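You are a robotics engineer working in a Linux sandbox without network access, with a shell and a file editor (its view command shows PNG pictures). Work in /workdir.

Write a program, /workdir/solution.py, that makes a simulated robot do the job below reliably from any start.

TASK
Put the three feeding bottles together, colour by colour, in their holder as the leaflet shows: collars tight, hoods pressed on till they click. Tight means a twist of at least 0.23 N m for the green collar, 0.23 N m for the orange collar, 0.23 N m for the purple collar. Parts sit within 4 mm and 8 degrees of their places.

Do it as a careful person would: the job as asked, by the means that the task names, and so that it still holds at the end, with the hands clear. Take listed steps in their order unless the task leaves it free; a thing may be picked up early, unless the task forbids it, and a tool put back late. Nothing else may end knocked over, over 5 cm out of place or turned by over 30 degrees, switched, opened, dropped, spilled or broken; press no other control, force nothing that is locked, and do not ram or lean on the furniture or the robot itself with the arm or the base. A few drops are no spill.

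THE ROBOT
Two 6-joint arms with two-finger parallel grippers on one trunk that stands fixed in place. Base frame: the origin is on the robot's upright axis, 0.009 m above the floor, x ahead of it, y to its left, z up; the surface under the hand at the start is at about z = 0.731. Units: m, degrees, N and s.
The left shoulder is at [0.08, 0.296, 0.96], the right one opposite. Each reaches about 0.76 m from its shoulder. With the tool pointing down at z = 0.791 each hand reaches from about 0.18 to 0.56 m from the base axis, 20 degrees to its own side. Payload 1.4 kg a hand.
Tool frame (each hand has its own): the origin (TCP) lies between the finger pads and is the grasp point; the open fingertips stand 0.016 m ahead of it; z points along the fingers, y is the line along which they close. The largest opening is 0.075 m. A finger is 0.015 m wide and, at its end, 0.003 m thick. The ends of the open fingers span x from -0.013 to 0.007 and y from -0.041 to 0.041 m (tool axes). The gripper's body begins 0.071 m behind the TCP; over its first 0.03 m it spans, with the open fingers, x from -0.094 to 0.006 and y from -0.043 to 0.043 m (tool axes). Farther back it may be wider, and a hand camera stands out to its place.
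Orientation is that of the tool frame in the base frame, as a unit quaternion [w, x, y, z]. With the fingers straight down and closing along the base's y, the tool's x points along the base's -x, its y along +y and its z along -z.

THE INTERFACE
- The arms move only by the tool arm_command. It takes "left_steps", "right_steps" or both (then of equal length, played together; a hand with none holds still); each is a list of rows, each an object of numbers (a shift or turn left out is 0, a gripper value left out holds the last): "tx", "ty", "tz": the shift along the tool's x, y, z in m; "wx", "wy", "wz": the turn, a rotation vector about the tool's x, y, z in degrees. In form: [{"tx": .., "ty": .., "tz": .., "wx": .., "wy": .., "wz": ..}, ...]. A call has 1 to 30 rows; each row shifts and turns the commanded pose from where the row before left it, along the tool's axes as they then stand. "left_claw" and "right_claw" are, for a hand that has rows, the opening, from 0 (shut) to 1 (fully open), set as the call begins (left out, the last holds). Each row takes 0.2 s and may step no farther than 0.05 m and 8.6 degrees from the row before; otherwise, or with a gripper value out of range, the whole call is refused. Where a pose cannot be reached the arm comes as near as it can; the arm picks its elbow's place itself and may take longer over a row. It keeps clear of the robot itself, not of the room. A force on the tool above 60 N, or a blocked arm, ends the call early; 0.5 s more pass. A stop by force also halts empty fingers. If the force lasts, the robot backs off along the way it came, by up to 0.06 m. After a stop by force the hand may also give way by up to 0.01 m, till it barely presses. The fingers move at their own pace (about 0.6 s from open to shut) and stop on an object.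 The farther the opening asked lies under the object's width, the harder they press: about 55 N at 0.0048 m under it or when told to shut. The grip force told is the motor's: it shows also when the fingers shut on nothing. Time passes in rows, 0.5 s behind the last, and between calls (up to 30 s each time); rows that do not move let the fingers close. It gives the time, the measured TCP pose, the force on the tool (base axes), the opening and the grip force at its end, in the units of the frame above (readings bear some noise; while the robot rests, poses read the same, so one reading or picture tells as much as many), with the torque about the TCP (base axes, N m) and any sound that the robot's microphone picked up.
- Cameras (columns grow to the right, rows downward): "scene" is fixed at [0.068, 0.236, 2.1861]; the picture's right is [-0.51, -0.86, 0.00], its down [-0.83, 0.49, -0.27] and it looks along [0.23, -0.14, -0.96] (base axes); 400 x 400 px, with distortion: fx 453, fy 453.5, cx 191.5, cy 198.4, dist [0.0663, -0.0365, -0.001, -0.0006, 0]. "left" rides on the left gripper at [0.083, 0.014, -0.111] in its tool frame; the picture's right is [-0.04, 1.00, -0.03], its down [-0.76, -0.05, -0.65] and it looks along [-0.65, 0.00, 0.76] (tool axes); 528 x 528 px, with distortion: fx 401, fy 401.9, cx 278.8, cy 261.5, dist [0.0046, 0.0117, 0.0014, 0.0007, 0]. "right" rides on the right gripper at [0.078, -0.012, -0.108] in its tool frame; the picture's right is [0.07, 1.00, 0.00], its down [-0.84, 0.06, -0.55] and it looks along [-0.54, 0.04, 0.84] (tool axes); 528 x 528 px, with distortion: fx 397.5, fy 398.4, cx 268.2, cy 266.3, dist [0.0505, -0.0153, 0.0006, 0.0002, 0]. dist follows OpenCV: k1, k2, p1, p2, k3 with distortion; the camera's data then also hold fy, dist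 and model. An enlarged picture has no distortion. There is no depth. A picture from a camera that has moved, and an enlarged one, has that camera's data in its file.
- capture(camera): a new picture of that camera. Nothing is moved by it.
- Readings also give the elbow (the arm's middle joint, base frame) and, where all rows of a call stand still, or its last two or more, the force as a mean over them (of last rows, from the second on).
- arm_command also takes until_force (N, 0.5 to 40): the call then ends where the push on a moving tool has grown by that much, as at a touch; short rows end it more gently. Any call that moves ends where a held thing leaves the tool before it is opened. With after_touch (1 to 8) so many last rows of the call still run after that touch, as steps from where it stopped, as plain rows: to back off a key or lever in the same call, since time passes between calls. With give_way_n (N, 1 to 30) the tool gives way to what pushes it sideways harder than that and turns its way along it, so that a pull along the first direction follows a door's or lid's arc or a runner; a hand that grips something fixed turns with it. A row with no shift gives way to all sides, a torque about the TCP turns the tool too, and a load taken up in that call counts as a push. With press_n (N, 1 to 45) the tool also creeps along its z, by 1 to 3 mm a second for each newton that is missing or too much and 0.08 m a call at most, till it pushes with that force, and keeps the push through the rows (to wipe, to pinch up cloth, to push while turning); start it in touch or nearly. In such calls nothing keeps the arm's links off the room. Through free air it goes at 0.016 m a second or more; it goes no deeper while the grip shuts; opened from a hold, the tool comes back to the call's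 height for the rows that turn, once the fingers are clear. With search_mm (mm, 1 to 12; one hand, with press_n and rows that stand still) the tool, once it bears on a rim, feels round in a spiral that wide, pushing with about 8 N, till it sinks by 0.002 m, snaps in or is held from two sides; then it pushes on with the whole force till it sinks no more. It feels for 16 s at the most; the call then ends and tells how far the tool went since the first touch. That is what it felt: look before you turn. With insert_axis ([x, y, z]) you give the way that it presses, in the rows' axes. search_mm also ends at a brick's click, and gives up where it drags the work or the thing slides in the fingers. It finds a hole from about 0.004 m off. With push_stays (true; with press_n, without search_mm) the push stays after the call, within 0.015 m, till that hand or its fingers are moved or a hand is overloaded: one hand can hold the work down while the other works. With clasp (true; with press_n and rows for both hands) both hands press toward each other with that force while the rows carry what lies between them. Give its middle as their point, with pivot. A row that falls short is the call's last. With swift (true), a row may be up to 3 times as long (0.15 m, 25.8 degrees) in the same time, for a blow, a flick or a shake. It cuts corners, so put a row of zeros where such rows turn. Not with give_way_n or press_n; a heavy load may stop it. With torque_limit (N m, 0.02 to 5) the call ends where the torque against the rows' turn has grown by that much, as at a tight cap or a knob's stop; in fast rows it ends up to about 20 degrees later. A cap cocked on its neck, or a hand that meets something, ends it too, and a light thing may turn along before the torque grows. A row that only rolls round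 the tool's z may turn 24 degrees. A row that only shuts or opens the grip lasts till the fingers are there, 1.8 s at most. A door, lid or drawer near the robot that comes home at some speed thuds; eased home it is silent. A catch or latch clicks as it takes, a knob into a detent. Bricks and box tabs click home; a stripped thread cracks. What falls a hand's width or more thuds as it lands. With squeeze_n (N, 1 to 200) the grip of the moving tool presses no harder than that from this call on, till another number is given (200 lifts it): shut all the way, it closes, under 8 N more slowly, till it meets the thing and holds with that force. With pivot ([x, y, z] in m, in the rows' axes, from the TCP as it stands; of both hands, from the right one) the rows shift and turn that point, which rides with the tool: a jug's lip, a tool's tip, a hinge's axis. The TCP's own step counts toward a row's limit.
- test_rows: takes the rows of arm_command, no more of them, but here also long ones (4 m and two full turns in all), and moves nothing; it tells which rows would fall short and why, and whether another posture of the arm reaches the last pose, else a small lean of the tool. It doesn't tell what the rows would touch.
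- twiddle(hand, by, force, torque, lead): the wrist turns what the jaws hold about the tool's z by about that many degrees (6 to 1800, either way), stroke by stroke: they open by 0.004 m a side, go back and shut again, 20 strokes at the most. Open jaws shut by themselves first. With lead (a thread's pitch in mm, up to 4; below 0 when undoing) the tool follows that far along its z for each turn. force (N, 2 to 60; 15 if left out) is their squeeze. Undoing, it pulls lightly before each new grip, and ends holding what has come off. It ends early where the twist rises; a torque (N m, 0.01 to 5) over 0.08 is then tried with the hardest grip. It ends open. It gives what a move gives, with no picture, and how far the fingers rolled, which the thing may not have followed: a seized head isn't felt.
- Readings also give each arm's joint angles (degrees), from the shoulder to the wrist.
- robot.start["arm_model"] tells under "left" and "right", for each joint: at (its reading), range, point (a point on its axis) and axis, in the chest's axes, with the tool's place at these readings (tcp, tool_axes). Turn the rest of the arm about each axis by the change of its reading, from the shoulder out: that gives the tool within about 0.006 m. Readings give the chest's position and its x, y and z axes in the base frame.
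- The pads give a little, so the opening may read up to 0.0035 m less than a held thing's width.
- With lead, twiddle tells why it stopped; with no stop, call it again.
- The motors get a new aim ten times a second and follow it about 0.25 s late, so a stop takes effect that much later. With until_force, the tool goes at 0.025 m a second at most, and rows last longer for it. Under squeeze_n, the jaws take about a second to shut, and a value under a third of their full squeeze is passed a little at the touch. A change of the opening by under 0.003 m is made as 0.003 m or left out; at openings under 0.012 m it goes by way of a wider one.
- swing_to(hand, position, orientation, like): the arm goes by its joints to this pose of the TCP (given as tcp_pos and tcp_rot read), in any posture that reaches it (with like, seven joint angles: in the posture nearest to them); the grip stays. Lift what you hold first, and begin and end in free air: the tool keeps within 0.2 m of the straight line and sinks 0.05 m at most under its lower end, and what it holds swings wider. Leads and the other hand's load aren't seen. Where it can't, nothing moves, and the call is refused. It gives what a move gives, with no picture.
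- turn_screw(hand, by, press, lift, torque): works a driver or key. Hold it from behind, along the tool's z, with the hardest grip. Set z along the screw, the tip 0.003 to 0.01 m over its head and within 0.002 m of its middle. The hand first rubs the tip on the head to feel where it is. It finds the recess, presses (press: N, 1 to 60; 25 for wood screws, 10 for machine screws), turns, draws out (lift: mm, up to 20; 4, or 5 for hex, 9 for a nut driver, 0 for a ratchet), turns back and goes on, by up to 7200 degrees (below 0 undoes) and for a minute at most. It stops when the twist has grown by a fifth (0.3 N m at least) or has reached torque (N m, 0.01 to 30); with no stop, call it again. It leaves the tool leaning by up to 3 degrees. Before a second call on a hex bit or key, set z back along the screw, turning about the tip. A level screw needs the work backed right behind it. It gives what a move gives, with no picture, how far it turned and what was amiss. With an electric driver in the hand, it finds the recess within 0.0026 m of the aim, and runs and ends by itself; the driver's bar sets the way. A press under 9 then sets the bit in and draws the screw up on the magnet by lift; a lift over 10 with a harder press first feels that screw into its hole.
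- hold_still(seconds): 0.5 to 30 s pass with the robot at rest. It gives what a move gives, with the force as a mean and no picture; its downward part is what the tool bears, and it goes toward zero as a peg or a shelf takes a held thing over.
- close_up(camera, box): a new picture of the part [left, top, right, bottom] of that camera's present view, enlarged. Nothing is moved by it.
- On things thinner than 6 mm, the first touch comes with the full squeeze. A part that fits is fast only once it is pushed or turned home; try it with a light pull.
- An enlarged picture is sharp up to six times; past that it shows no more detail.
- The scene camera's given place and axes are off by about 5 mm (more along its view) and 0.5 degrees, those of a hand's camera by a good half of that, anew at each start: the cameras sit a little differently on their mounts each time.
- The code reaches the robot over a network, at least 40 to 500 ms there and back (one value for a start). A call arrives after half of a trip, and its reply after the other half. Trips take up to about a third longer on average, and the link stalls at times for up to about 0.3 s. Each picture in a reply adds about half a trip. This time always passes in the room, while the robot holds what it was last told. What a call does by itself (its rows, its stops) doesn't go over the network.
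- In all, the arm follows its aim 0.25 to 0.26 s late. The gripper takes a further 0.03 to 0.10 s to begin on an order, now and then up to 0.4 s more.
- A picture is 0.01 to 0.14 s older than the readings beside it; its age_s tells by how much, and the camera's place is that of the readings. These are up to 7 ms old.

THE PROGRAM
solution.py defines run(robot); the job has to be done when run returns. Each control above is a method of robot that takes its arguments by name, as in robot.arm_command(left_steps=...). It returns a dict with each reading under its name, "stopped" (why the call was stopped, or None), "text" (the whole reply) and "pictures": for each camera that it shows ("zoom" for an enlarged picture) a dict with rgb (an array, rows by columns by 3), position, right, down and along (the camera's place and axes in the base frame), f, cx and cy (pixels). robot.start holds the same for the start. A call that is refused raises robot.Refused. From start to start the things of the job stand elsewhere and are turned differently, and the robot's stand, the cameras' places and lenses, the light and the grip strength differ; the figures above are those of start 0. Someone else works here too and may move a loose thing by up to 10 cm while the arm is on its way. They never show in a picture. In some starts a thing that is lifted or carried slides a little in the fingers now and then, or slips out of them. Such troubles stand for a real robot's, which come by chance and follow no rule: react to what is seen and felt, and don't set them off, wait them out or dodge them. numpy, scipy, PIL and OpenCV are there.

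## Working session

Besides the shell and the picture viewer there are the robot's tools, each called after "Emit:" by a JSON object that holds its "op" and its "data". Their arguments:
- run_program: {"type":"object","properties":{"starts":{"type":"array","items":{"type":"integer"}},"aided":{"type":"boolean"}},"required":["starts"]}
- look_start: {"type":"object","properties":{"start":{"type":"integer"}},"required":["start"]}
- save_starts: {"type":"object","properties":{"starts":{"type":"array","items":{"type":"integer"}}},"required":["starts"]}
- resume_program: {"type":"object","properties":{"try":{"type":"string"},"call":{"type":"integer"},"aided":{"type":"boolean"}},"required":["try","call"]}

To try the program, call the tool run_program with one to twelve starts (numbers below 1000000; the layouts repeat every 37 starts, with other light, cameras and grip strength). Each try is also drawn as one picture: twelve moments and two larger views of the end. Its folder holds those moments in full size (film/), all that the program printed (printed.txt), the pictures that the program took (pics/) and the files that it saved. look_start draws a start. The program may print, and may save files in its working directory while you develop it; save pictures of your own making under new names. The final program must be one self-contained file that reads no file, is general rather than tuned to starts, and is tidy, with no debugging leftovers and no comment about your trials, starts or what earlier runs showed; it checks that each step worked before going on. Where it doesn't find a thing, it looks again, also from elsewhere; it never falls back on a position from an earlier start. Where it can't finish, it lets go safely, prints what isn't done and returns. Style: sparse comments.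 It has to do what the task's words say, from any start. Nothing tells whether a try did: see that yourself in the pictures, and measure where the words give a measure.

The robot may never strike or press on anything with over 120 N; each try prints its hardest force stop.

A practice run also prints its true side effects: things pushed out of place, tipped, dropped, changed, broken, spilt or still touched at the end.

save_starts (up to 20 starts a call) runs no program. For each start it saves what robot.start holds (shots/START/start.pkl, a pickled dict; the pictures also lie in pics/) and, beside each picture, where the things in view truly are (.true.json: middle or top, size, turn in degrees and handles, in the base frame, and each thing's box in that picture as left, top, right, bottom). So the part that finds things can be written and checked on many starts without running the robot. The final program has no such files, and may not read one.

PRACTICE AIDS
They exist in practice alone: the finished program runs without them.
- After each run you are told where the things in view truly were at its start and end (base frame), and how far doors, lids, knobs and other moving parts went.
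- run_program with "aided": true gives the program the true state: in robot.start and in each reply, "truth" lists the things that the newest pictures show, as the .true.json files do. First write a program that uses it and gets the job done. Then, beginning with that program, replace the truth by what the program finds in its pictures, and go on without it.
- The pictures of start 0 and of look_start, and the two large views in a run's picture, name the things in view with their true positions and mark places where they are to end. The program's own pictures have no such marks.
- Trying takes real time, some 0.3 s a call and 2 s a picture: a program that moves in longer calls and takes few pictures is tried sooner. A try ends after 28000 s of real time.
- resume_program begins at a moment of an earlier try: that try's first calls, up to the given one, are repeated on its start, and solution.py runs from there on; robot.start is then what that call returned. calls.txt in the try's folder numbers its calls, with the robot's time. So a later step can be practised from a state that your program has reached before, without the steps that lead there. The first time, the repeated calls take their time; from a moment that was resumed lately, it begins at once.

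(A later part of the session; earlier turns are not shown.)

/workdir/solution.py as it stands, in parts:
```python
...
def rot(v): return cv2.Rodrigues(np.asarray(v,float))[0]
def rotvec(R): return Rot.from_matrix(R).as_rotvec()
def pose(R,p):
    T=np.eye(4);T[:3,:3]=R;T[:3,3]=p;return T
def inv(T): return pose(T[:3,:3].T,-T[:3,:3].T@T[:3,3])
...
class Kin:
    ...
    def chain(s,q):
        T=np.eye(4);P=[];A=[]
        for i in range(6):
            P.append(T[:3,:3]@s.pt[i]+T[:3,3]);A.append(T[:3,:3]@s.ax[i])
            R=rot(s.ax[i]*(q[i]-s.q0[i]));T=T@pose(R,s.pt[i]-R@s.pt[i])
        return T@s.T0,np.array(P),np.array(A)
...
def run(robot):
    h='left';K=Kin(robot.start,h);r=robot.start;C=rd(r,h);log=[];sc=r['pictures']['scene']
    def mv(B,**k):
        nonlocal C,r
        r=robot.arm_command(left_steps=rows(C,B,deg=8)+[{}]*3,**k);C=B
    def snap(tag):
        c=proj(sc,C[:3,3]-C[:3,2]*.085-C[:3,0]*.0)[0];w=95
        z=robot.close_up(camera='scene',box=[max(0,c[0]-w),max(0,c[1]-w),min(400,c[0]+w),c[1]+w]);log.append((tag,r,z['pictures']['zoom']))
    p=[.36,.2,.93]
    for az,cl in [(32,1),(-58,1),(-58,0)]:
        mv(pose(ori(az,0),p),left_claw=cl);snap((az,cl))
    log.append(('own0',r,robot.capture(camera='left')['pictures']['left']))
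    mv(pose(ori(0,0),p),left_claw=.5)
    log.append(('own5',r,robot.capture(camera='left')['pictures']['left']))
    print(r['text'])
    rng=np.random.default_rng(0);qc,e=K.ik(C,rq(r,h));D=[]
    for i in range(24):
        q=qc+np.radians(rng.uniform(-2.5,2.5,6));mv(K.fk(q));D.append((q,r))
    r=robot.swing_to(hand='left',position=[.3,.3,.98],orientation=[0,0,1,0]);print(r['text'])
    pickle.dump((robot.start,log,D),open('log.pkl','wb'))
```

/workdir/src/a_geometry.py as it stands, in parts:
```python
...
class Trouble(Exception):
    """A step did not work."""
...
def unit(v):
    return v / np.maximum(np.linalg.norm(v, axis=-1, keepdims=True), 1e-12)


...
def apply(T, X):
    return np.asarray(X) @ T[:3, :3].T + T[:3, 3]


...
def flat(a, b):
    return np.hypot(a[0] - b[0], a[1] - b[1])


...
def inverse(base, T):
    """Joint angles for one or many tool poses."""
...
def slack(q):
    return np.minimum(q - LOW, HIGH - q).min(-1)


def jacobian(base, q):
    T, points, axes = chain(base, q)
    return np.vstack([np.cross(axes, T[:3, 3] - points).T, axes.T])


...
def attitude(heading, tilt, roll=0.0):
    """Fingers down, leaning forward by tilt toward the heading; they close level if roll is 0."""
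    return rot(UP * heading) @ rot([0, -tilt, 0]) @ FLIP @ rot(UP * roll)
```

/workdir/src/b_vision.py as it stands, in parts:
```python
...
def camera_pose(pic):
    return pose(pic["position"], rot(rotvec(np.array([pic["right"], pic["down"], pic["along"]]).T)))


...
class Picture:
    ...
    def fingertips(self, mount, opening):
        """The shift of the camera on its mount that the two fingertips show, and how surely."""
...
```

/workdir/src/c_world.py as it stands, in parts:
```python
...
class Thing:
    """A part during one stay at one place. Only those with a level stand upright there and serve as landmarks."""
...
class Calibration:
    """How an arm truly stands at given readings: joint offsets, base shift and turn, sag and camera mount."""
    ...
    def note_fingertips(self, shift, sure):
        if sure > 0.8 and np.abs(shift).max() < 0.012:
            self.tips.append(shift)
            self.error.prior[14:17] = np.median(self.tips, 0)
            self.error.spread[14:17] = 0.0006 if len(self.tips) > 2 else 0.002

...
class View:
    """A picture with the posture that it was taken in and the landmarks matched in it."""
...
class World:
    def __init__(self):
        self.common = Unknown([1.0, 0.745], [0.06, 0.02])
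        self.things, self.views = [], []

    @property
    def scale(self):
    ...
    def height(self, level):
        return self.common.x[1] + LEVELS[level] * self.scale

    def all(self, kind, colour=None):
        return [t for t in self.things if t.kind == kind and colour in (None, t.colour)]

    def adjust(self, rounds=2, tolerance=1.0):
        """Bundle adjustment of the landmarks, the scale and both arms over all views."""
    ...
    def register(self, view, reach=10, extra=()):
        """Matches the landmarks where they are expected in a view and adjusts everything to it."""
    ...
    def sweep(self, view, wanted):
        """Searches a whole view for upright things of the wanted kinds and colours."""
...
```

```bash
cd /workdir/src; cat > d_arm.py <<'E'
# ---------------------------------------------------------------- moving an arm

OPEN = 0.075
SHAKE_SIGNS = np.array([1, 1, -1, 1, -1, -1])


class Arm:
    """Drives one arm along joint paths and keeps track of where it is aimed."""

    def __init__(self, robot, name):
        self.robot, self.name, self.side = robot, name, 1 if name == "left" else -1
        start = robot.start
        points = start["arm_model"][name]["point"]
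        self.base = np.r_[points[0][:2], points[1][2]] + start["chest position"]
        self.note(start)
        self.cal = Calibration(self.base, inv(self.tcp(self.read)) @ camera_pose(start["pictures"][name]))
        self.aim = self.read.copy()
        self.droop, self.play = np.zeros(6), np.zeros(6)
        self.lags = [np.array([0.6, 1.5, 1.5, 1.3, 1.2, 1.1]) * DEG] * 2
        self.load = None

    def tcp(self, q):
        return chain(self.base, q)[0]

    def note(self, reply):
        w, x, y, z = reply[self.name + "_tcp_rot"]
        self.read = inverse(self.base, pose(reply[self.name + "_tcp_pos"], Rotation.from_quat([x, y, z, w]).as_matrix()))
        self.opening = reply[self.name + "_gripper_width"]
        self.force, self.moment = np.array(reply[self.name + "_force"]), np.array(reply[self.name + "_moment"])
        self.reply = reply
        return reply

    @property
    def tool(self):
        return self.cal.tool(self.read + self.play)

    @property
    def friction(self):
        """How far each joint stays behind its aim."""
        return np.nanmean(self.lags, 0)

    def joints(self, T):
        return self.cal.joints(T) - self.play

    def rows(self, path):
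        poses = [self.tcp(q) for q in [self.aim, *path]]
        steps = [inv(A) @ B for A, B in zip(poses, poses[1:])]
        steps = np.array([np.r_[D[:3, 3], rotvec(D[:3, :3]) / DEG] for D in steps])
        long = (np.linalg.norm(steps.reshape(-1, 2, 3), axis=2) > [0.049, 8.5]).any()
        rows = [dict(zip(("tx", "ty", "tz", "wx", "wy", "wz"), map(float, s))) for s in steps]
        return {self.name + "_steps": rows}, {"swift": True} if long else {}

    def allowed(self, path):
        picks = np.unique(np.linspace(0, len(path) - 1, 30).round().astype(int))
        return "fall short" not in self.robot.test_rows(**self.rows([path[i] for i in picks])[0])["text"]

    def follow(self, path, opening=None, **options):
        if opening is not None:
            options[self.name + "_claw"] = float(np.clip(opening / OPEN, 0, 1))
        for i in range(0, len(path), 30):
            rows, pace = self.rows(path[i:i + 30])
            reply = self.note(self.robot.arm_command(**rows, **pace, **options))
            self.aim = np.array(path[i:i + 30][-1])
            if reply["stopped"] or "out of reach" in reply["text"]:
                self.anchor()
                raise Trouble(f"the {self.name} arm was stopped ({reply['stopped'] or 'out of reach'})")
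        return reply

    def anchor(self):
        """Makes the aim known again by setting it to where the arm is."""
        q = self.read
        T = self.tcp(q)
        x, y, z, w = Rotation.from_matrix(T[:3, :3]).as_quat()
        try:
            self.note(self.robot.swing_to(hand=self.name, position=T[:3, 3].tolist(), orientation=[w, x, y, z]))
        except self.robot.Refused:
            pass
        self.aim = q

    def eased(self, a, b, pace=1.0):
        """A joint path from a to b that starts and ends gently."""
        twist = jacobian(self.base, (a + b) / 2) @ (b - a)
        need = max(np.linalg.norm(twist[:3]) / 0.03, np.linalg.norm(twist[3:]) / (5.3 * DEG), np.abs(b - a).max() / (8 * DEG))
        n = int(need / pace) + 2
        return [a + (b - a) * (1 - np.cos(np.pi * i / n)) / 2 for i in range(1, n + 1)]

    def travel(self, path, **options):
        way = path[-1] - path[max(0, len(path) - 6)]
        self.follow(path, **options)
        self.lags.append(np.where(np.abs(way) > 3 * DEG, (self.aim - self.read) * np.sign(way), np.nan))
        self.play = np.zeros(6)

    def shaken(self, path, sizes):
        """Wiggles each joint about the path so that friction doesn't hold it to one side."""
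        return [q + self.friction * SHAKE_SIGNS * size * (-1) ** i for i, (q, size) in enumerate(zip(path, sizes))]

    def glide(self, T, step=0.004, size=1.6, **options):
        """Goes straight and exactly to the true pose T."""
        A = self.cal.tool(self.aim + self.droop + self.play)
        way, w = T[:3, 3] - A[:3, 3], rotvec(T[:3, :3] @ A[:3, :3].T)
        n = min(int(max(np.linalg.norm(way) / step, np.linalg.norm(w) / (2 * DEG))) + 1, 23)
        path = [self.joints(pose(A[:3, 3] + way * i / n, rot(w * i / n) @ A[:3, :3])) - self.droop
                for i in range(1, n + 1)]
        self.follow(self.shaken(path + path[-1:] * 6, np.r_[[size] * n, np.linspace(size, 0.8, 6)]) + path[-1:], **options)

    def settle(self, T, tolerance=0.001, tries=4):
        """Comes to rest at T in free air, and learns how far the joints droop there."""
        for _ in range(tries):
            self.glide(T, size=2.0)
            self.droop += 0.7 * (self.read - self.aim - self.droop)
            log('settle', (self.tool[:3, 3] - T[:3, 3]) * 1000, (self.read - self.joints(T)) / DEG)  #DEV
            if np.linalg.norm(self.tool[:3, 3] - T[:3, 3]) < tolerance:
                break

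    def jaws(self, opening, squeeze=200):
        rows = 5 if squeeze < 200 else 3
        self.follow([self.aim] * rows, opening, squeeze_n=squeeze)


# ---------------------------------------------------------------- keeping clear

FINGER_BALLS = np.array([(4, 13, 3), (-4, 13, 3), (4, 0, 6), (-15, 0, 6), (2, -18, 11), (-15, -18, 11),
                         (-33, -18, 11), (0, -36, 17), (-25, -36, 17), (-50, -36, 15), (-3, -55, 23),
                         (-30, -55, 23), (-58, -55, 23), (-85, -58, 22)]) / 1000
BODY_BALLS = np.array([(x, y, -85, 21) for x in (-10, -44, -78) for y in (-32, 0, 32)]
                      + [(-44, 0, -120, 36), (-44, 0, -166, 45), (15, 0, -118, 12), (38, 0, -118, 14),
                         (60, 0, -118, 16), (88, 0, -115, 28)]) / 1000


def hand_balls(opening):
    x, z, thick = FINGER_BALLS.T
    return np.vstack([np.c_[x, side * (opening + thick) / 2, z, thick / 2] for side in (1, -1)] + [BODY_BALLS])


def arm_balls(base, q):
    """Balls round the forearm and wrist for one or many postures."""
    yaw, upper, fore, wrist = np.moveaxis(np.cumsum((q - ZERO)[..., :4] * [0, 1, 1, 1], -1) + q[..., :1] * [1, 0, 0, 0], -1, 0)

    def link(x, z, pitch):
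        r = x * np.cos(pitch) + z * np.sin(pitch)
        return np.stack([r * np.cos(yaw), r * np.sin(yaw), z * np.cos(pitch) - x * np.sin(pitch), 0 * r], -1)

    elbow = np.r_[base, 0.045] + link(LINKS[1, 0], 0, 0 * yaw) + link(0, LINKS[2, 2], upper)
    reach = link(LINKS[3, 0], LINKS[3, 2], fore)
    return np.stack([elbow + reach * k / 4 for k in range(5)] + [elbow + reach + link(0.06, -0.074, wrist)], -2)


def box_gap(X, low, high):
    d = np.maximum(low - X, X - high)
    return np.linalg.norm(np.maximum(d, 0), axis=-1) + np.minimum(d.max(-1), 0)


def gaps(world, balls, ignore=()):
    """How far each ball (x, y, z, radius) is from the things, the leaflet and the beam under the shoulders."""
    X, s, floor = balls[..., :3], world.scale, world.height("tray")
    gap = box_gap(X, [-0.2, -0.52, 0.83], [0.15, 0.52, 0.9])
    for t in world.things:
        if t not in ignore:
            x = apply(inv(t.T), X)
            rz = np.stack([np.hypot(x[..., 0], x[..., 1]), x[..., 2]], -1)
            gap = np.minimum(gap, box_gap(rz, [-1, 0], [t.shape.radius * s, t.shape.height * s]))
    if world.bench is not None:
        ahead, aside, up = np.moveaxis(apply(inv(world.bench), X), -1, 0)
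        gap = np.minimum(gap, np.max([(0.13 + 0.5 * up - ahead) * 0.9, np.abs(aside) - 0.25, up - 0.28], 0))
    rim = np.where(balls[..., 3] > 0.006, 0.012, -0.008)
    return np.minimum(gap, X[..., 2] - floor - rim) - balls[..., 3]


E
python3 - <<'E'
s=open('/workdir/src/c_world.py').read()
s=s.replace("""        self.things, self.views = [], []
""","""        self.things, self.views = [], []
        self.bench = None
""")
open('/workdir/src/c_world.py','w').write(s)
E
cat > e_look.py <<'E'
# ---------------------------------------------------------------- looking and getting about

class Load:
    """A thing in a hand, and its pose T in the tool frame."""

    def __init__(self, thing, T):
        self.thing, self.T = thing, T


class Cell:
    """The two arms in their surroundings."""

    def __init__(self, robot):
        self.robot, self.world = robot, World()
        self.arms = self.left, self.right = Arm(robot, "left"), Arm(robot, "right")

    def other(self, arm):
        return self.right if arm is self.left else self.left

    def balls(self, arm, T, opening, load=None):
        own = hand_balls(opening)
        if load:
            shape, s = load.thing.shape, self.world.scale
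            rim = [(shape.radius * np.cos(a), shape.radius * np.sin(a), z) for a in np.arange(8) * np.pi / 4
                   for z in (0, shape.height / 2)] + [(0, 0, 0)]
            own = np.vstack([own, np.c_[apply(load.T, np.array(rim) * s), np.full(len(rim), 0.002)]])
        X = own[:, :3] @ np.swapaxes(T[..., :3, :3], -1, -2) + T[..., None, :3, 3]
        hand = np.concatenate([X, np.broadcast_to(own[:, 3:], X.shape[:-1] + (1,))], -1)
        return np.concatenate([hand, arm_balls(arm.base, inverse(arm.base, T))], -2)

    def clearance(self, arm, T, opening=OPEN, ignore=(), load=None):
        return gaps(self.world, self.balls(arm, T, opening, load), ignore).min(-1)

    def routes(self, arm, goal):
        """Joint paths to a posture, the direct one first, then over higher and nearer ways."""
        def lifted(q, up, back):
            for share in (1, 0.7, 0.4, 0.2):
                T = arm.tcp(q)
                T[:3, 3] += share * (UP * up - back * np.r_[np.cos(q[0]), np.sin(q[0]), 0])
                via = inverse(arm.base, T)
                if slack(via) > -12 * DEG:
                    return np.clip(via, LOW, HIGH)
            return q

        yield arm.eased(arm.aim, goal)
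        for up, back in ((0.04, 0), (0.08, 0.01), (0.12, 0.03), (0.1, 0.1), (0.18, 0.08), (0.24, 0.14)):
            stops = [arm.aim, lifted(arm.aim, up, back), lifted(goal, up, back), goal]
            yield [q for a, b in zip(stops, stops[1:]) for q in arm.eased(a, b)]

    def go(self, arm, T, opening=None, ignore=()):
        """Takes the tool through free air to the true pose T."""
        rated = []
        for path in self.routes(arm, arm.cal.joints(T) - arm.droop):
            poses = np.array([arm.cal.tool(q) for q in path])
            gap = self.clearance(arm, poses, max(opening or 0, arm.opening), ignore, arm.load)
            ends = [gap[i] - 0.003 + 0.15 * np.linalg.norm(poses[:, :3, 3] - poses[i, :3, 3], axis=1) for i in (0, -1)]
            spare = (gap - np.minimum(np.minimum(*ends), 0.03)).min()
            if spare >= 0 and arm.allowed(path):
                return arm.travel(path, opening=opening)
            if spare < 0 < gap[2:].min(initial=1):
                rated.append((spare, path))
        for _, path in sorted(rated, key=lambda r: -r[0]):
            if arm.allowed(path):
                log('tight route', _)  #DEV
                return arm.travel(path, opening=opening)
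        raise Trouble(f"no free way for the {arm.name} arm")

    def park(self, arm):
        heading = arm.side * 35 * DEG
        T = pose(arm.base + rot(UP * heading) @ [0.24, 0, 0.06], attitude(heading, 10 * DEG))
        if np.linalg.norm(arm.tool[:3, 3] - T[:3, 3]) > 0.05:
            self.go(arm, T)

    def snap(self, arm):
        view = View(self.world, arm.cal, self.robot.capture(camera=arm.name)["pictures"][arm.name], arm.opening)
        if arm.opening > 0.07 and len(arm.cal.tips) < 12:
            arm.cal.note_fingertips(*view.picture.fingertips(arm.cal.given_mount, arm.opening))
        return view

    def look(self, arm, reach=10):
        view = self.snap(arm)
        held = [Thing(arm.load.thing.kind, arm.load.thing.colour, view.tool @ arm.load.T)] if arm.load else []
        self.world.register(view, reach, held)
        arm.read, arm.play = view.read, view.play.x
        show(view)  #DEV
        return view

    def viewpoint(self, arm, point, distance, turn=0, tilt=15, roll=0):
        """A tool pose whose camera shows the point, as near to the wished distance and attitude as can be."""
        bearing = np.arctan2(*(point - arm.base)[1::-1])
        wishes = np.array([(d, a, b, c) for d in (1, 0.85, 0.7, 1.25) for a in range(-90, 91, 15)
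                           for b in range(-15, 51, 5) for c in {roll, roll / 2, 0}])
        mount = arm.cal.mount
        sight = mount[:3, :3] @ unit(np.array([0, -0.3, 1]))
        T = np.array([pose(point, attitude(bearing + a * DEG, b * DEG, c * DEG))
                      @ pose(-mount[:3, 3] - sight * d * distance) for d, a, b, c in wishes])
        balls = self.balls(arm, T, OPEN)
        low = (balls[..., 2] - balls[..., 3]).min(-1) - self.world.height("tray")
        ok = (slack(arm.cal.joints(T)) > 2 * DEG) & (gaps(self.world, balls).min(-1) > 0.04)
        ok &= low > (0.15 if self.world.bench is not None else np.where(np.hypot(T[:, 0, 3], T[:, 1, 3]) > 0.5, 0.31, 0.2))
        if not ok.any():
            raise Trouble(f"the {arm.name} camera can't be brought to look there")
        cost = (((wishes - [1, turn, tilt, roll]) / [0.15, 30, 15, 40]) ** 2).sum(1)
        return T[np.argmin(np.where(ok, cost, np.inf))]

    def visit(self, arm, *wish, **more):
        try:
            self.go(arm, self.viewpoint(arm, *wish, **more), OPEN)
        except Trouble as trouble:
            log('visit', trouble)  #DEV
            return False
        return True

    def adopt(self, sightings, wanted):
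        """Enters the likeliest sighting for each wanted thing into the map, and returns what is still wanted."""
        wanted = list(wanted)

        def support(sighting):
            thing, _, match = sighting
            return match.quality + 0.03 * min(3, sum(
                str(t) == str(thing) and flat(t.p, thing.p) < 0.025 and m.quality > 0.65 for t, _, m in sightings))

        for thing, view, match in sorted(sightings, key=support, reverse=True):
            apart = all(flat(t.p, thing.p) > 0.8 * (t.shape.radius + thing.shape.radius) for t in self.world.things)
            if (thing.kind, thing.colour) in wanted and apart and support((thing, view, match)) > 0.72:
                wanted.remove((thing.kind, thing.colour))
                self.world.things.append(thing)
                view.matches[thing] = match
                if view not in self.world.views:
                    self.world.views.append(view)
                log('adopt', thing, thing.p, match.quality, support((thing, view, match)))  #DEV
        return wanted

    def scan(self, arm, wanted):
        """Looks over the arm's side of the table till the wanted things are found."""
        world, views = self.world, []
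        for bearing, far, turn, roll in ((0, 0.36, 0, 0), (-40, 0.42, 0, 0), (-15, 0.54, 0, 0), (-50, 0.6, 0, 0),
                                         (30, 0.32, 0, 0), (15, 0.52, 0, 0), (-25, 0.27, 0, 0), (-65, 0.45, 0, 0),
                                         (-30, 0.66, 0, 0), (0, 0.45, 45, 0), (-35, 0.5, -45, 0)):
            point = np.r_[(arm.base + rot(UP * bearing * arm.side * DEG) @ [far, 0, 0])[:2], world.height("tray")]
            if not self.visit(arm, point, 0.45, turn, 10, roll):
                continue
            views.append(self.look(arm, 40 if not any(v.matches for v in views) else 16))
            wanted = self.adopt(world.sweep(views[-1], dict.fromkeys(wanted)), wanted)
            world.adjust(3, 5)
            rings = sum(t.kind == "ring" for v in views for t in v.matches)
            if not wanted and rings >= 3:
                return
        raise Trouble("not found: " + ", ".join(f"{colour} {kind}" for kind, colour in wanted))

    def calibrate(self, arm, groups):
        """Looks at known things in very different postures, which brings out the arm's errors."""
        wishes = ((0.3, 45, 20, 0), (0.28, -45, 25, 0), (0.26, 0, 5, -60), (0.28, 0, 10, 60), (0.25, 0, 40, 0))
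        for i, wish in enumerate(wishes):
            if self.visit(arm, np.mean([t.middle for t in groups[i * len(groups) // len(wishes)]], 0), *wish):
                self.look(arm, 16)
        for view in [v for v in self.world.views if v.cal is arm.cal]:
            self.world.register(view)

    def survey(self):
        world = self.world
        for arm in self.arms:
            arm.anchor()
        self.park(self.right)
        self.scan(self.left, [(k, c) for k in ("ring", "bottle") for c in COLOURS] + [("nipple", "cream")] * 3)
        centre = np.mean([t.p for t in world.all("ring")], 0)
        world.bench = pose(centre, rot(UP * 0.7 * np.arctan2(centre[1], centre[0])))
        self.calibrate(self.left, [world.all("nipple") + world.all("bottle"), world.all("ring")])
        self.park(self.left)
        self.scan(self.right, [(k, c) for k in ("collar", "hood") for c in COLOURS])
        self.calibrate(self.right, [world.all("collar") + world.all("hood"), world.all("ring")])
        self.park(self.right)


E
cat > f_job.py <<'E'
def run(robot):
    cell = Cell(robot)
    cell.survey()
    report(cell)  #DEV
    checkpoint(cell, 'survey')  #DEV
E
cd ..; cat > dev/hooks.py <<'E'

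import pickle, time, io, os, traceback
np.set_printoptions(precision=3, suppress=True, linewidth=220)
_LOG = open('log.txt', 'w'); _R = None
def log(*a):
    print(f'[{_R.n} {_R.clock}]', *[round(float(x), 4) if isinstance(x, (float, np.floating)) else (np.round(x, 1) if isinstance(x, np.ndarray) and np.abs(x).max() > 1.5 else x) for x in a], file=_LOG, flush=True)
class Rec:
    def __init__(s, robot):
        s.r, s.n, s.clock, s.calls, s.start, s.Refused = robot, 0, 0, [], robot.start, robot.Refused
        s.truth = robot.start.get('truth'); s.n0 = 0
    def __getattr__(s, name):
        def call(**k):
            s.n += 1
            try: r = getattr(s.r, name)(**k)
            except s.Refused as e:
                log('REFUSED', name, e); s.calls.append((name, k, e.args)); raise
            s.clock = r.get('clock', s.clock); s.truth = r.get('truth') or s.truth
            s.calls.append((name, k, {**r, 'pictures': {c: {**p, 'rgb': None} for c, p in r['pictures'].items()}}))
            extra = [l for l in r['text'].split('\n') if not l.startswith(('left_', 'right_', 'chest', 'clock', 'taken')) and 'joints allow' not in l and 'of its own' not in l]
            if (extra or r['stopped']) and (name != 'test_rows' or 'short' in r['text']): log('>>', name, r['stopped'], extra)
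            return r
        return call
def show(view):
    view.n = _R.n
    if os.environ.get('SHOW'): log('view', ' '.join(f'{t.colour[0]}{t.kind[0]}:{m.quality:.2f}/{m.miss:.1f}' for t, m in view.matches.items()), view.play.x / DEG)
def truths():
    out = []
    for x in _R.truth or []:
        n = x['name'].split(); c = np.array(x['centre'])
        if n[-1] == 'holder':
            a = np.radians(x['yaw']); out += [('ring', col, c + k * .078 * x['size'][0] / .232 * np.array([np.cos(a), np.sin(a), 0]), x) for k, col in zip((-1, 0, 1), COLOURS)]
        else: out.append((n[-1], n[0].replace('silicone', 'cream'), c, x))
    return out
def report(cell):
    w = cell.world; log('scale*232', w.scale * 232, 'tray z', w.height('tray'), 'views', len(w.views), [len(v.matches) for v in w.views])
    for a in cell.arms:
        x = a.cal.error.x; log(a.name, 'off', x[:6] / DEG, 'base', x[6:9] * 1000, x[9:12] / DEG, 'sag', x[12:14] / DEG, 'mount', x[14:17] * 1000, x[17:] / DEG, 'tips', len(a.cal.tips), a.cal.error.prior[14:17] * 1000, np.std(a.cal.tips, 0) * 1000, 'fric', a.friction / DEG)
    for t in w.things:
        ms = [v.matches[t] for v in w.views if t in v.matches]
        log(t, t.middle, len(ms), np.median([m.quality for m in ms] or [0]), np.median([m.miss for m in ms] or [0]))
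class _P(pickle.Pickler):
    def persistent_id(s, o):
        if o is _R: return 'robot'
        if isinstance(o, type) and globals().get(o.__name__) is o and o.__module__ == __name__: return 'class ' + o.__name__
        if isinstance(o, Shape): return 'shape ' + [k for k, v in SHAPES.items() if v is o][0]
class _U(pickle.Unpickler):
    def persistent_load(s, i):
        return _R if i == 'robot' else globals()[i[6:]] if i[0] == 'c' else SHAPES[i[6:]]
def checkpoint(cell, tag):
    for v in cell.world.views[:-1]: v.picture.img = v.picture.free = None; v.picture.slopes = {}
    _P(open(f'ck_{_R.n}_{tag}.pkl', 'wb')).dump((cell, _R.n)); log('CHECKPOINT', tag)
def restore(path):
    cell, _R.n = _U(open(path, 'rb')).load(); _R.n0 = _R.n
    if 'Job' in globals(): cell.__class__ = Job
    return cell
_run = run
def run(robot):
    global _R
    _R = Rec(robot); t0 = time.process_time()
    try: (experiment if 'experiment' in globals() else _run)(_R)
    except Exception: log(traceback.format_exc()); print('CRASH')
    finally:
        log('cpu', time.process_time() - t0)
        pickle.dump((robot.start, _R.n0, _R.calls), open('calls.pkl', 'wb'))
E
cat > build.sh <<'E'
#!/bin/bash
# ./build.sh final | dev [experiment.py]
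cd /workdir
if [ "$1" = final ]; then cat src/*.py | grep -v '#DEV' > solution.py
else cat src/*.py dev/hooks.py $2 > solution.py; fi
python3 -m py_compile solution.py
E
chmod +x build.sh; ./build.sh dev
```

```text
(no output)
```

Emit:
{"op": "run_program", "data": {"starts": [12,34,19], "aided": true}}

```text
start 12: the program ran to its end; ended at 51 s after 35 calls; force stops 0; side effects: none; picture: runs/009_start12/film.png
truly, at the start (base frame, m): bottle holder middle [0.424, 0.044, 0.758], turned -78.0 degrees; green feeding bottle middle [0.379, 0.325, 0.799], turned -20.0 degrees; silicone nipple middle [0.251, 0.362, 0.768], turned -174.0 degrees; orange feeding bottle middle [0.425, 0.27, 0.799], turned -177.0 degrees; silicone nipple middle [0.277, 0.304, 0.768], turned -50.0 degrees; purple feeding bottle middle [0.411, 0.402, 0.799], turned 100.0 degrees; silicone nipple middle [0.293, 0.244, 0.768], turned 34.0 degrees; green collar middle [0.372, -0.281, 0.756], turned 0.0 degrees; green hood middle [0.513, -0.268, 0.77], turned -101.0 degrees; orange collar middle [0.413, -0.357, 0.756], turned -156.0 degrees; orange hood middle [0.484, -0.21, 0.77], turned 122.0 degrees; purple collar middle [0.391, -0.19, 0.756], turned 71.0 degrees; purple hood middle [0.525, -0.347, 0.77], turned 175.0 degrees; bottle tray middle [0.343, 0.328, 0.748], turned -81.0 degrees; collar tray middle [0.451, -0.28, 0.748], turned -85.0 degrees
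truly, at the end (base frame, m): bottle holder middle [0.424, 0.044, 0.758], turned -78.0 degrees; green feeding bottle middle [0.379, 0.325, 0.799], turned -20.0 degrees; silicone nipple middle [0.251, 0.362, 0.768], turned -174.0 degrees; orange feeding bottle middle [0.425, 0.27, 0.799], turned -177.0 degrees; silicone nipple middle [0.277, 0.304, 0.768], turned -50.0 degrees; purple feeding bottle middle [0.411, 0.402, 0.799], turned 100.0 degrees; silicone nipple middle [0.293, 0.244, 0.768], turned 34.0 degrees; green collar middle [0.372, -0.281, 0.756], turned 0.0 degrees; green hood middle [0.513, -0.268, 0.77], turned -101.0 degrees; orange collar middle [0.413, -0.357, 0.756], turned -156.0 degrees; orange hood middle [0.484, -0.21, 0.77], turned 122.0 degrees; purple collar middle [0.391, -0.19, 0.756], turned 71.0 degrees; purple hood middle [0.525, -0.347, 0.77], turned 175.0 degrees; bottle tray middle [0.343, 0.328, 0.748], turned -81.0 degrees; bottle set leaflet middle [0.695, 0.065, 0.875], turned -84.0 degrees; collar tray middle [0.451, -0.28, 0.748], turned -85.0 degrees
CRASH

start 34: the program ran to its end; ended at 98 s after 51 calls; force stops 0; side effects: none; picture: runs/009_start34/film.png
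truly, at the start (base frame, m): bottle holder middle [0.487, 0.044, 0.758], turned -76.0 degrees; green feeding bottle middle [0.575, 0.25, 0.797], turned 3.0 degrees; silicone nipple middle [0.392, 0.43, 0.768], turned -92.0 degrees; orange feeding bottle middle [0.588, 0.39, 0.797], turned 12.0 degrees; silicone nipple middle [0.398, 0.328, 0.768], turned -91.0 degrees; purple feeding bottle middle [0.479, 0.337, 0.797], turned -20.0 degrees; silicone nipple middle [0.378, 0.267, 0.768], turned 29.0 degrees; green collar middle [0.325, -0.266, 0.758], turned 114.0 degrees; green hood middle [0.461, -0.275, 0.77], turned -47.0 degrees; orange collar middle [0.337, -0.34, 0.758], turned -173.0 degrees; orange hood middle [0.47, -0.35, 0.77], turned -13.0 degrees; purple collar middle [0.332, -0.185, 0.758], turned 87.0 degrees; purple hood middle [0.487, -0.185, 0.77], turned -48.0 degrees; bottle tray middle [0.468, 0.33, 0.75], turned -97.0 degrees; collar tray middle [0.407, -0.268, 0.75], turned -96.0 degrees
truly, at the end (base frame, m): bottle holder middle [0.487, 0.044, 0.758], turned -76.0 degrees; green feeding bottle middle [0.575, 0.25, 0.797], turned 3.0 degrees; silicone nipple middle [0.392, 0.43, 0.768], turned -92.0 degrees; orange feeding bottle middle [0.588, 0.39, 0.797], turned 12.0 degrees; silicone nipple middle [0.398, 0.328, 0.768], turned -91.0 degrees; purple feeding bottle middle [0.479, 0.337, 0.797], turned -20.0 degrees; silicone nipple middle [0.378, 0.267, 0.768], turned 29.0 degrees; green collar middle [0.325, -0.266, 0.758], turned 114.0 degrees; green hood middle [0.461, -0.275, 0.77], turned -47.0 degrees; orange collar middle [0.337, -0.34, 0.758], turned -173.0 degrees; orange hood middle [0.47, -0.35, 0.77], turned -13.0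 degrees; purple collar middle [0.332, -0.185, 0.758], turned 87.0 degrees; purple hood middle [0.487, -0.185, 0.77], turned -48.0 degrees; collar tray middle [0.407, -0.268, 0.75], turned -96.0 degrees; bottle tray middle [0.468, 0.33, 0.75], turned -97.0 degrees

start 19: the program ran to its end; ended at 101 s after 59 calls; force stops 0; side effects: none; picture: runs/009_start19/film.png
truly, at the start (base frame, m): bottle holder middle [0.594, -0.107, 0.746], turned -93.0 degrees; green feeding bottle middle [0.687, 0.084, 0.788], turned -99.0 degrees; silicone nipple middle [0.515, 0.295, 0.757], turned 101.0 degrees; orange feeding bottle middle [0.686, 0.235, 0.788], turned -4.0 degrees; silicone nipple middle [0.5, 0.209, 0.757], turned -18.0 degrees; purple feeding bottle middle [0.594, 0.172, 0.788], turned 142.0 degrees; silicone nipple middle [0.478, 0.112, 0.757], turned -18.0 degrees; green collar middle [0.402, -0.35, 0.745], turned -29.0 degrees; green hood middle [0.532, -0.39, 0.759], turned 109.0 degrees; orange collar middle [0.423, -0.42, 0.745], turned -137.0 degrees; orange hood middle [0.562, -0.323, 0.759], turned -32.0 degrees; purple collar middle [0.442, -0.483, 0.745], turned 90.0 degrees; purple hood middle [0.556, -0.48, 0.759], turned -179.0 degrees; collar tray middle [0.496, -0.407, 0.737], turned -83.0 degrees
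truly, at the end (base frame, m): bottle holder middle [0.594, -0.107, 0.746], turned -93.0 degrees; green feeding bottle middle [0.687, 0.084, 0.788], turned -99.0 degrees; silicone nipple middle [0.515, 0.295, 0.757], turned 101.0 degrees; orange feeding bottle middle [0.686, 0.235, 0.788], turned -4.0 degrees; silicone nipple middle [0.5, 0.209, 0.757], turned -18.0 degrees; purple feeding bottle middle [0.594, 0.172, 0.788], turned 142.0 degrees; silicone nipple middle [0.478, 0.112, 0.757], turned -18.0 degrees; green collar middle [0.402, -0.35, 0.745], turned -29.0 degrees; green hood middle [0.532, -0.39, 0.759], turned 109.0 degrees; orange collar middle [0.423, -0.42, 0.745], turned -137.0 degrees; orange hood middle [0.562, -0.323, 0.759], turned -32.0 degrees; purple collar middle [0.442, -0.483, 0.745], turned 90.0 degrees; purple hood middle [0.556, -0.48, 0.759], turned -179.0 degrees; collar tray middle [0.496, -0.407, 0.737], turned -83.0 degrees
```

```bash
cd /workdir; for d in $(ls -d runs/* | tail -3); do echo $d; cut -c1-330 $d/log.txt | grep -v adopt; done
```

```text
runs/009_start12
[35 50.3] Traceback (most recent call last):
  File "solution.py", line 1036, in run
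    try: (experiment if 'experiment' in globals() else _run)(_R)
         ~~~~~~~~~~~~~~~~~~~~~~~~~~~~~~~~~~~~~~~~~~~~~~~~~~~^^^^
  File "solution.py", line 974, in run
    cell.survey()
    ~~~~~~~~~~~^^
  File "solution.py", line 962, in survey
    self.scan(self.left, [(k, c) for k in ("ring", "bottle") for c in COLOURS] + [("nipple", "cream")] * 3)
    ~~~~~~~~~^^^^^^^^^^^^^^^^^^^^^^^^^^^^^^^^^^^^^^^^^^^^^^^^^^^^^^^^^^^^^^^^^^^^^^^^^^^^^^^^^^^^^^^^^^^^^^
  File "solution.py", line 946, in scan
    raise Trouble("not found: " + ", ".join(f"{colour} {kind}" for kind, colour in wanted))
<run_path>.Trouble: not found: cream nipple

[35 50.3] cpu 5.8197
runs/009_start19
[25 39.4] visit the left camera can't be brought to look there
[59 100.7] scale*232 251.9905 tray z 0.7396 views 17 [7, 6, 9, 5, 6, 5, 3, 8, 8, 6, 7, 6, 7, 5, 6, 3, 4]
[59 100.7] left off [-0.4  0.3 -3.7 -0.5 -2.4 -1.5] base [-10.4   4.    2.4] [ 0.11  -0.04  -0.014] sag [0.058 0.349] mount [-5.5 -0.9 -0.2] [-0.139 -0.339  0.024] tips 7 [-6.1 -0.9 -0.2] [0.071 0.073 0.233] fric [0.429 1.185 1.134 1.187 1.167 1.151]
[59 100.7] right off [-0.8  1.5 -2.6  7.1 -1.1  1.9] base [10.4 -4.  -1.2] [-0.346 -0.672 -0.032] sag [-0.013  0.564] mount [-0.9  0.8  3.4] [ 0.329 -0.045  0.049] tips 9 [-2.   1.1  3.5] [0.177 0.077 0.403] fric [0.537 1.156 1.07  1.138 0.998 1.132]
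[59 100.7] nipple [0.521 0.289 0.76 ] 5 0.9299 0.3031
[59 100.7] nipple [0.505 0.202 0.76 ] 8 0.9588 0.294
[59 100.7] nipple [0.481 0.103 0.76 ] 6 0.9505 0.3239
[59 100.7] green ring [ 0.6   -0.036  0.755] 12 0.8571 0.2006
[59 100.7] orange bottle [0.694 0.225 0.79 ] 9 0.9175 0.2292
[59 100.7] orange ring [ 0.594 -0.121  0.755] 8 0.941 0.1772
[59 100.7] purple bottle [0.6   0.162 0.79 ] 9 0.892 0.2249
[59 100.7] green bottle [0.692 0.071 0.79 ] 6 0.8593 0.2211
[59 100.7] purple ring [ 0.589 -0.205  0.755] 9 0.8527 0.2031
[59 100.7] purple collar [ 0.433 -0.499  0.75 ] 4 0.946 0.1947
[59 100.7] green collar [ 0.395 -0.364  0.75 ] 4 0.9236 0.1965
[59 100.7] green hood [ 0.526 -0.407  0.762] 5 0.9455 0.3227
[59 100.7] orange collar [ 0.415 -0.436  0.75 ] 5 0.925 0.1944
[59 100.7] orange hood [ 0.558 -0.339  0.762] 6 0.8372 0.301
[59 100.7] purple hood [ 0.549 -0.499  0.762] 5 0.8396 0.2189
[59 100.7] CHECKPOINT survey
[59 100.7] cpu 11.6387
runs/009_start34
[51 98.0] scale*232 229.5832 tray z 0.7458 views 14 [8, 3, 5, 6, 5, 2, 3, 7, 8, 9, 5, 9, 5, 5]
[51 98.0] left off [ 0.   0.3 -0.7 -3.3  0.6  1.3] base [ 1.6 -1.6 -0.2] [-0.236 -0.539  0.002] sag [0.041 0.49 ] mount [-3.  -0.4 -0.3] [-0.025 -0.063 -0.067] tips 7 [-3.1 -0.5 -0.2] [0.156 0.039 0.286] fric [0.435 1.326 1.177 1.142 1.122 0.983]
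[51 98.0] right off [ 0.1 -0.1 -0.5 -5.3 -0.6  3.4] base [-1.7  1.6  0. ] [ 0.067 -0.567  0.005] sag [0.056 0.506] mount [-2.2 -2.4  6. ] [ 0.227 -0.057 -0.086] tips 6 [-1.9 -2.4  5.9] [0.297 0.096 0.512] fric [0.548 1.275 1.255 1.164 1.027 1.036]
[51 98.0] nipple [0.409 0.43  0.766] 3 0.9516 0.2708
[51 98.0] nipple [0.396 0.266 0.766] 2 0.9127 0.2429
[51 98.0] nipple [0.416 0.327 0.767] 4 0.945 0.221
[51 98.0] green ring [0.488 0.118 0.761] 8 0.8149 0.1613
[51 98.0] green bottle [0.594 0.25  0.796] 8 0.8416 0.2674
[51 98.0] purple bottle [0.497 0.337 0.796] 6 0.8717 0.222
[51 98.0] orange bottle [0.606 0.391 0.796] 5 0.893 0.2279
[51 98.0] purple ring [ 0.527 -0.032  0.761] 9 0.8808 0.1888
[51 98.0] orange ring [0.507 0.043 0.761] 9 0.9453 0.1672
[51 98.0] green hood [ 0.483 -0.277  0.768] 4 0.9047 0.2053
[51 98.0] green collar [ 0.347 -0.269  0.756] 4 0.9067 0.2069
[51 98.0] orange collar [ 0.359 -0.343  0.756] 4 0.9536 0.2054
[51 98.0] purple collar [ 0.353 -0.188  0.756] 4 0.8585 0.1854
[51 98.0] purple hood [ 0.508 -0.186  0.768] 6 0.8821 0.2658
[51 98.0] orange hood [ 0.492 -0.352  0.769] 4 0.7974 0.2005
[51 98.0] CHECKPOINT survey
[51 98.0] cpu 8.6137
```

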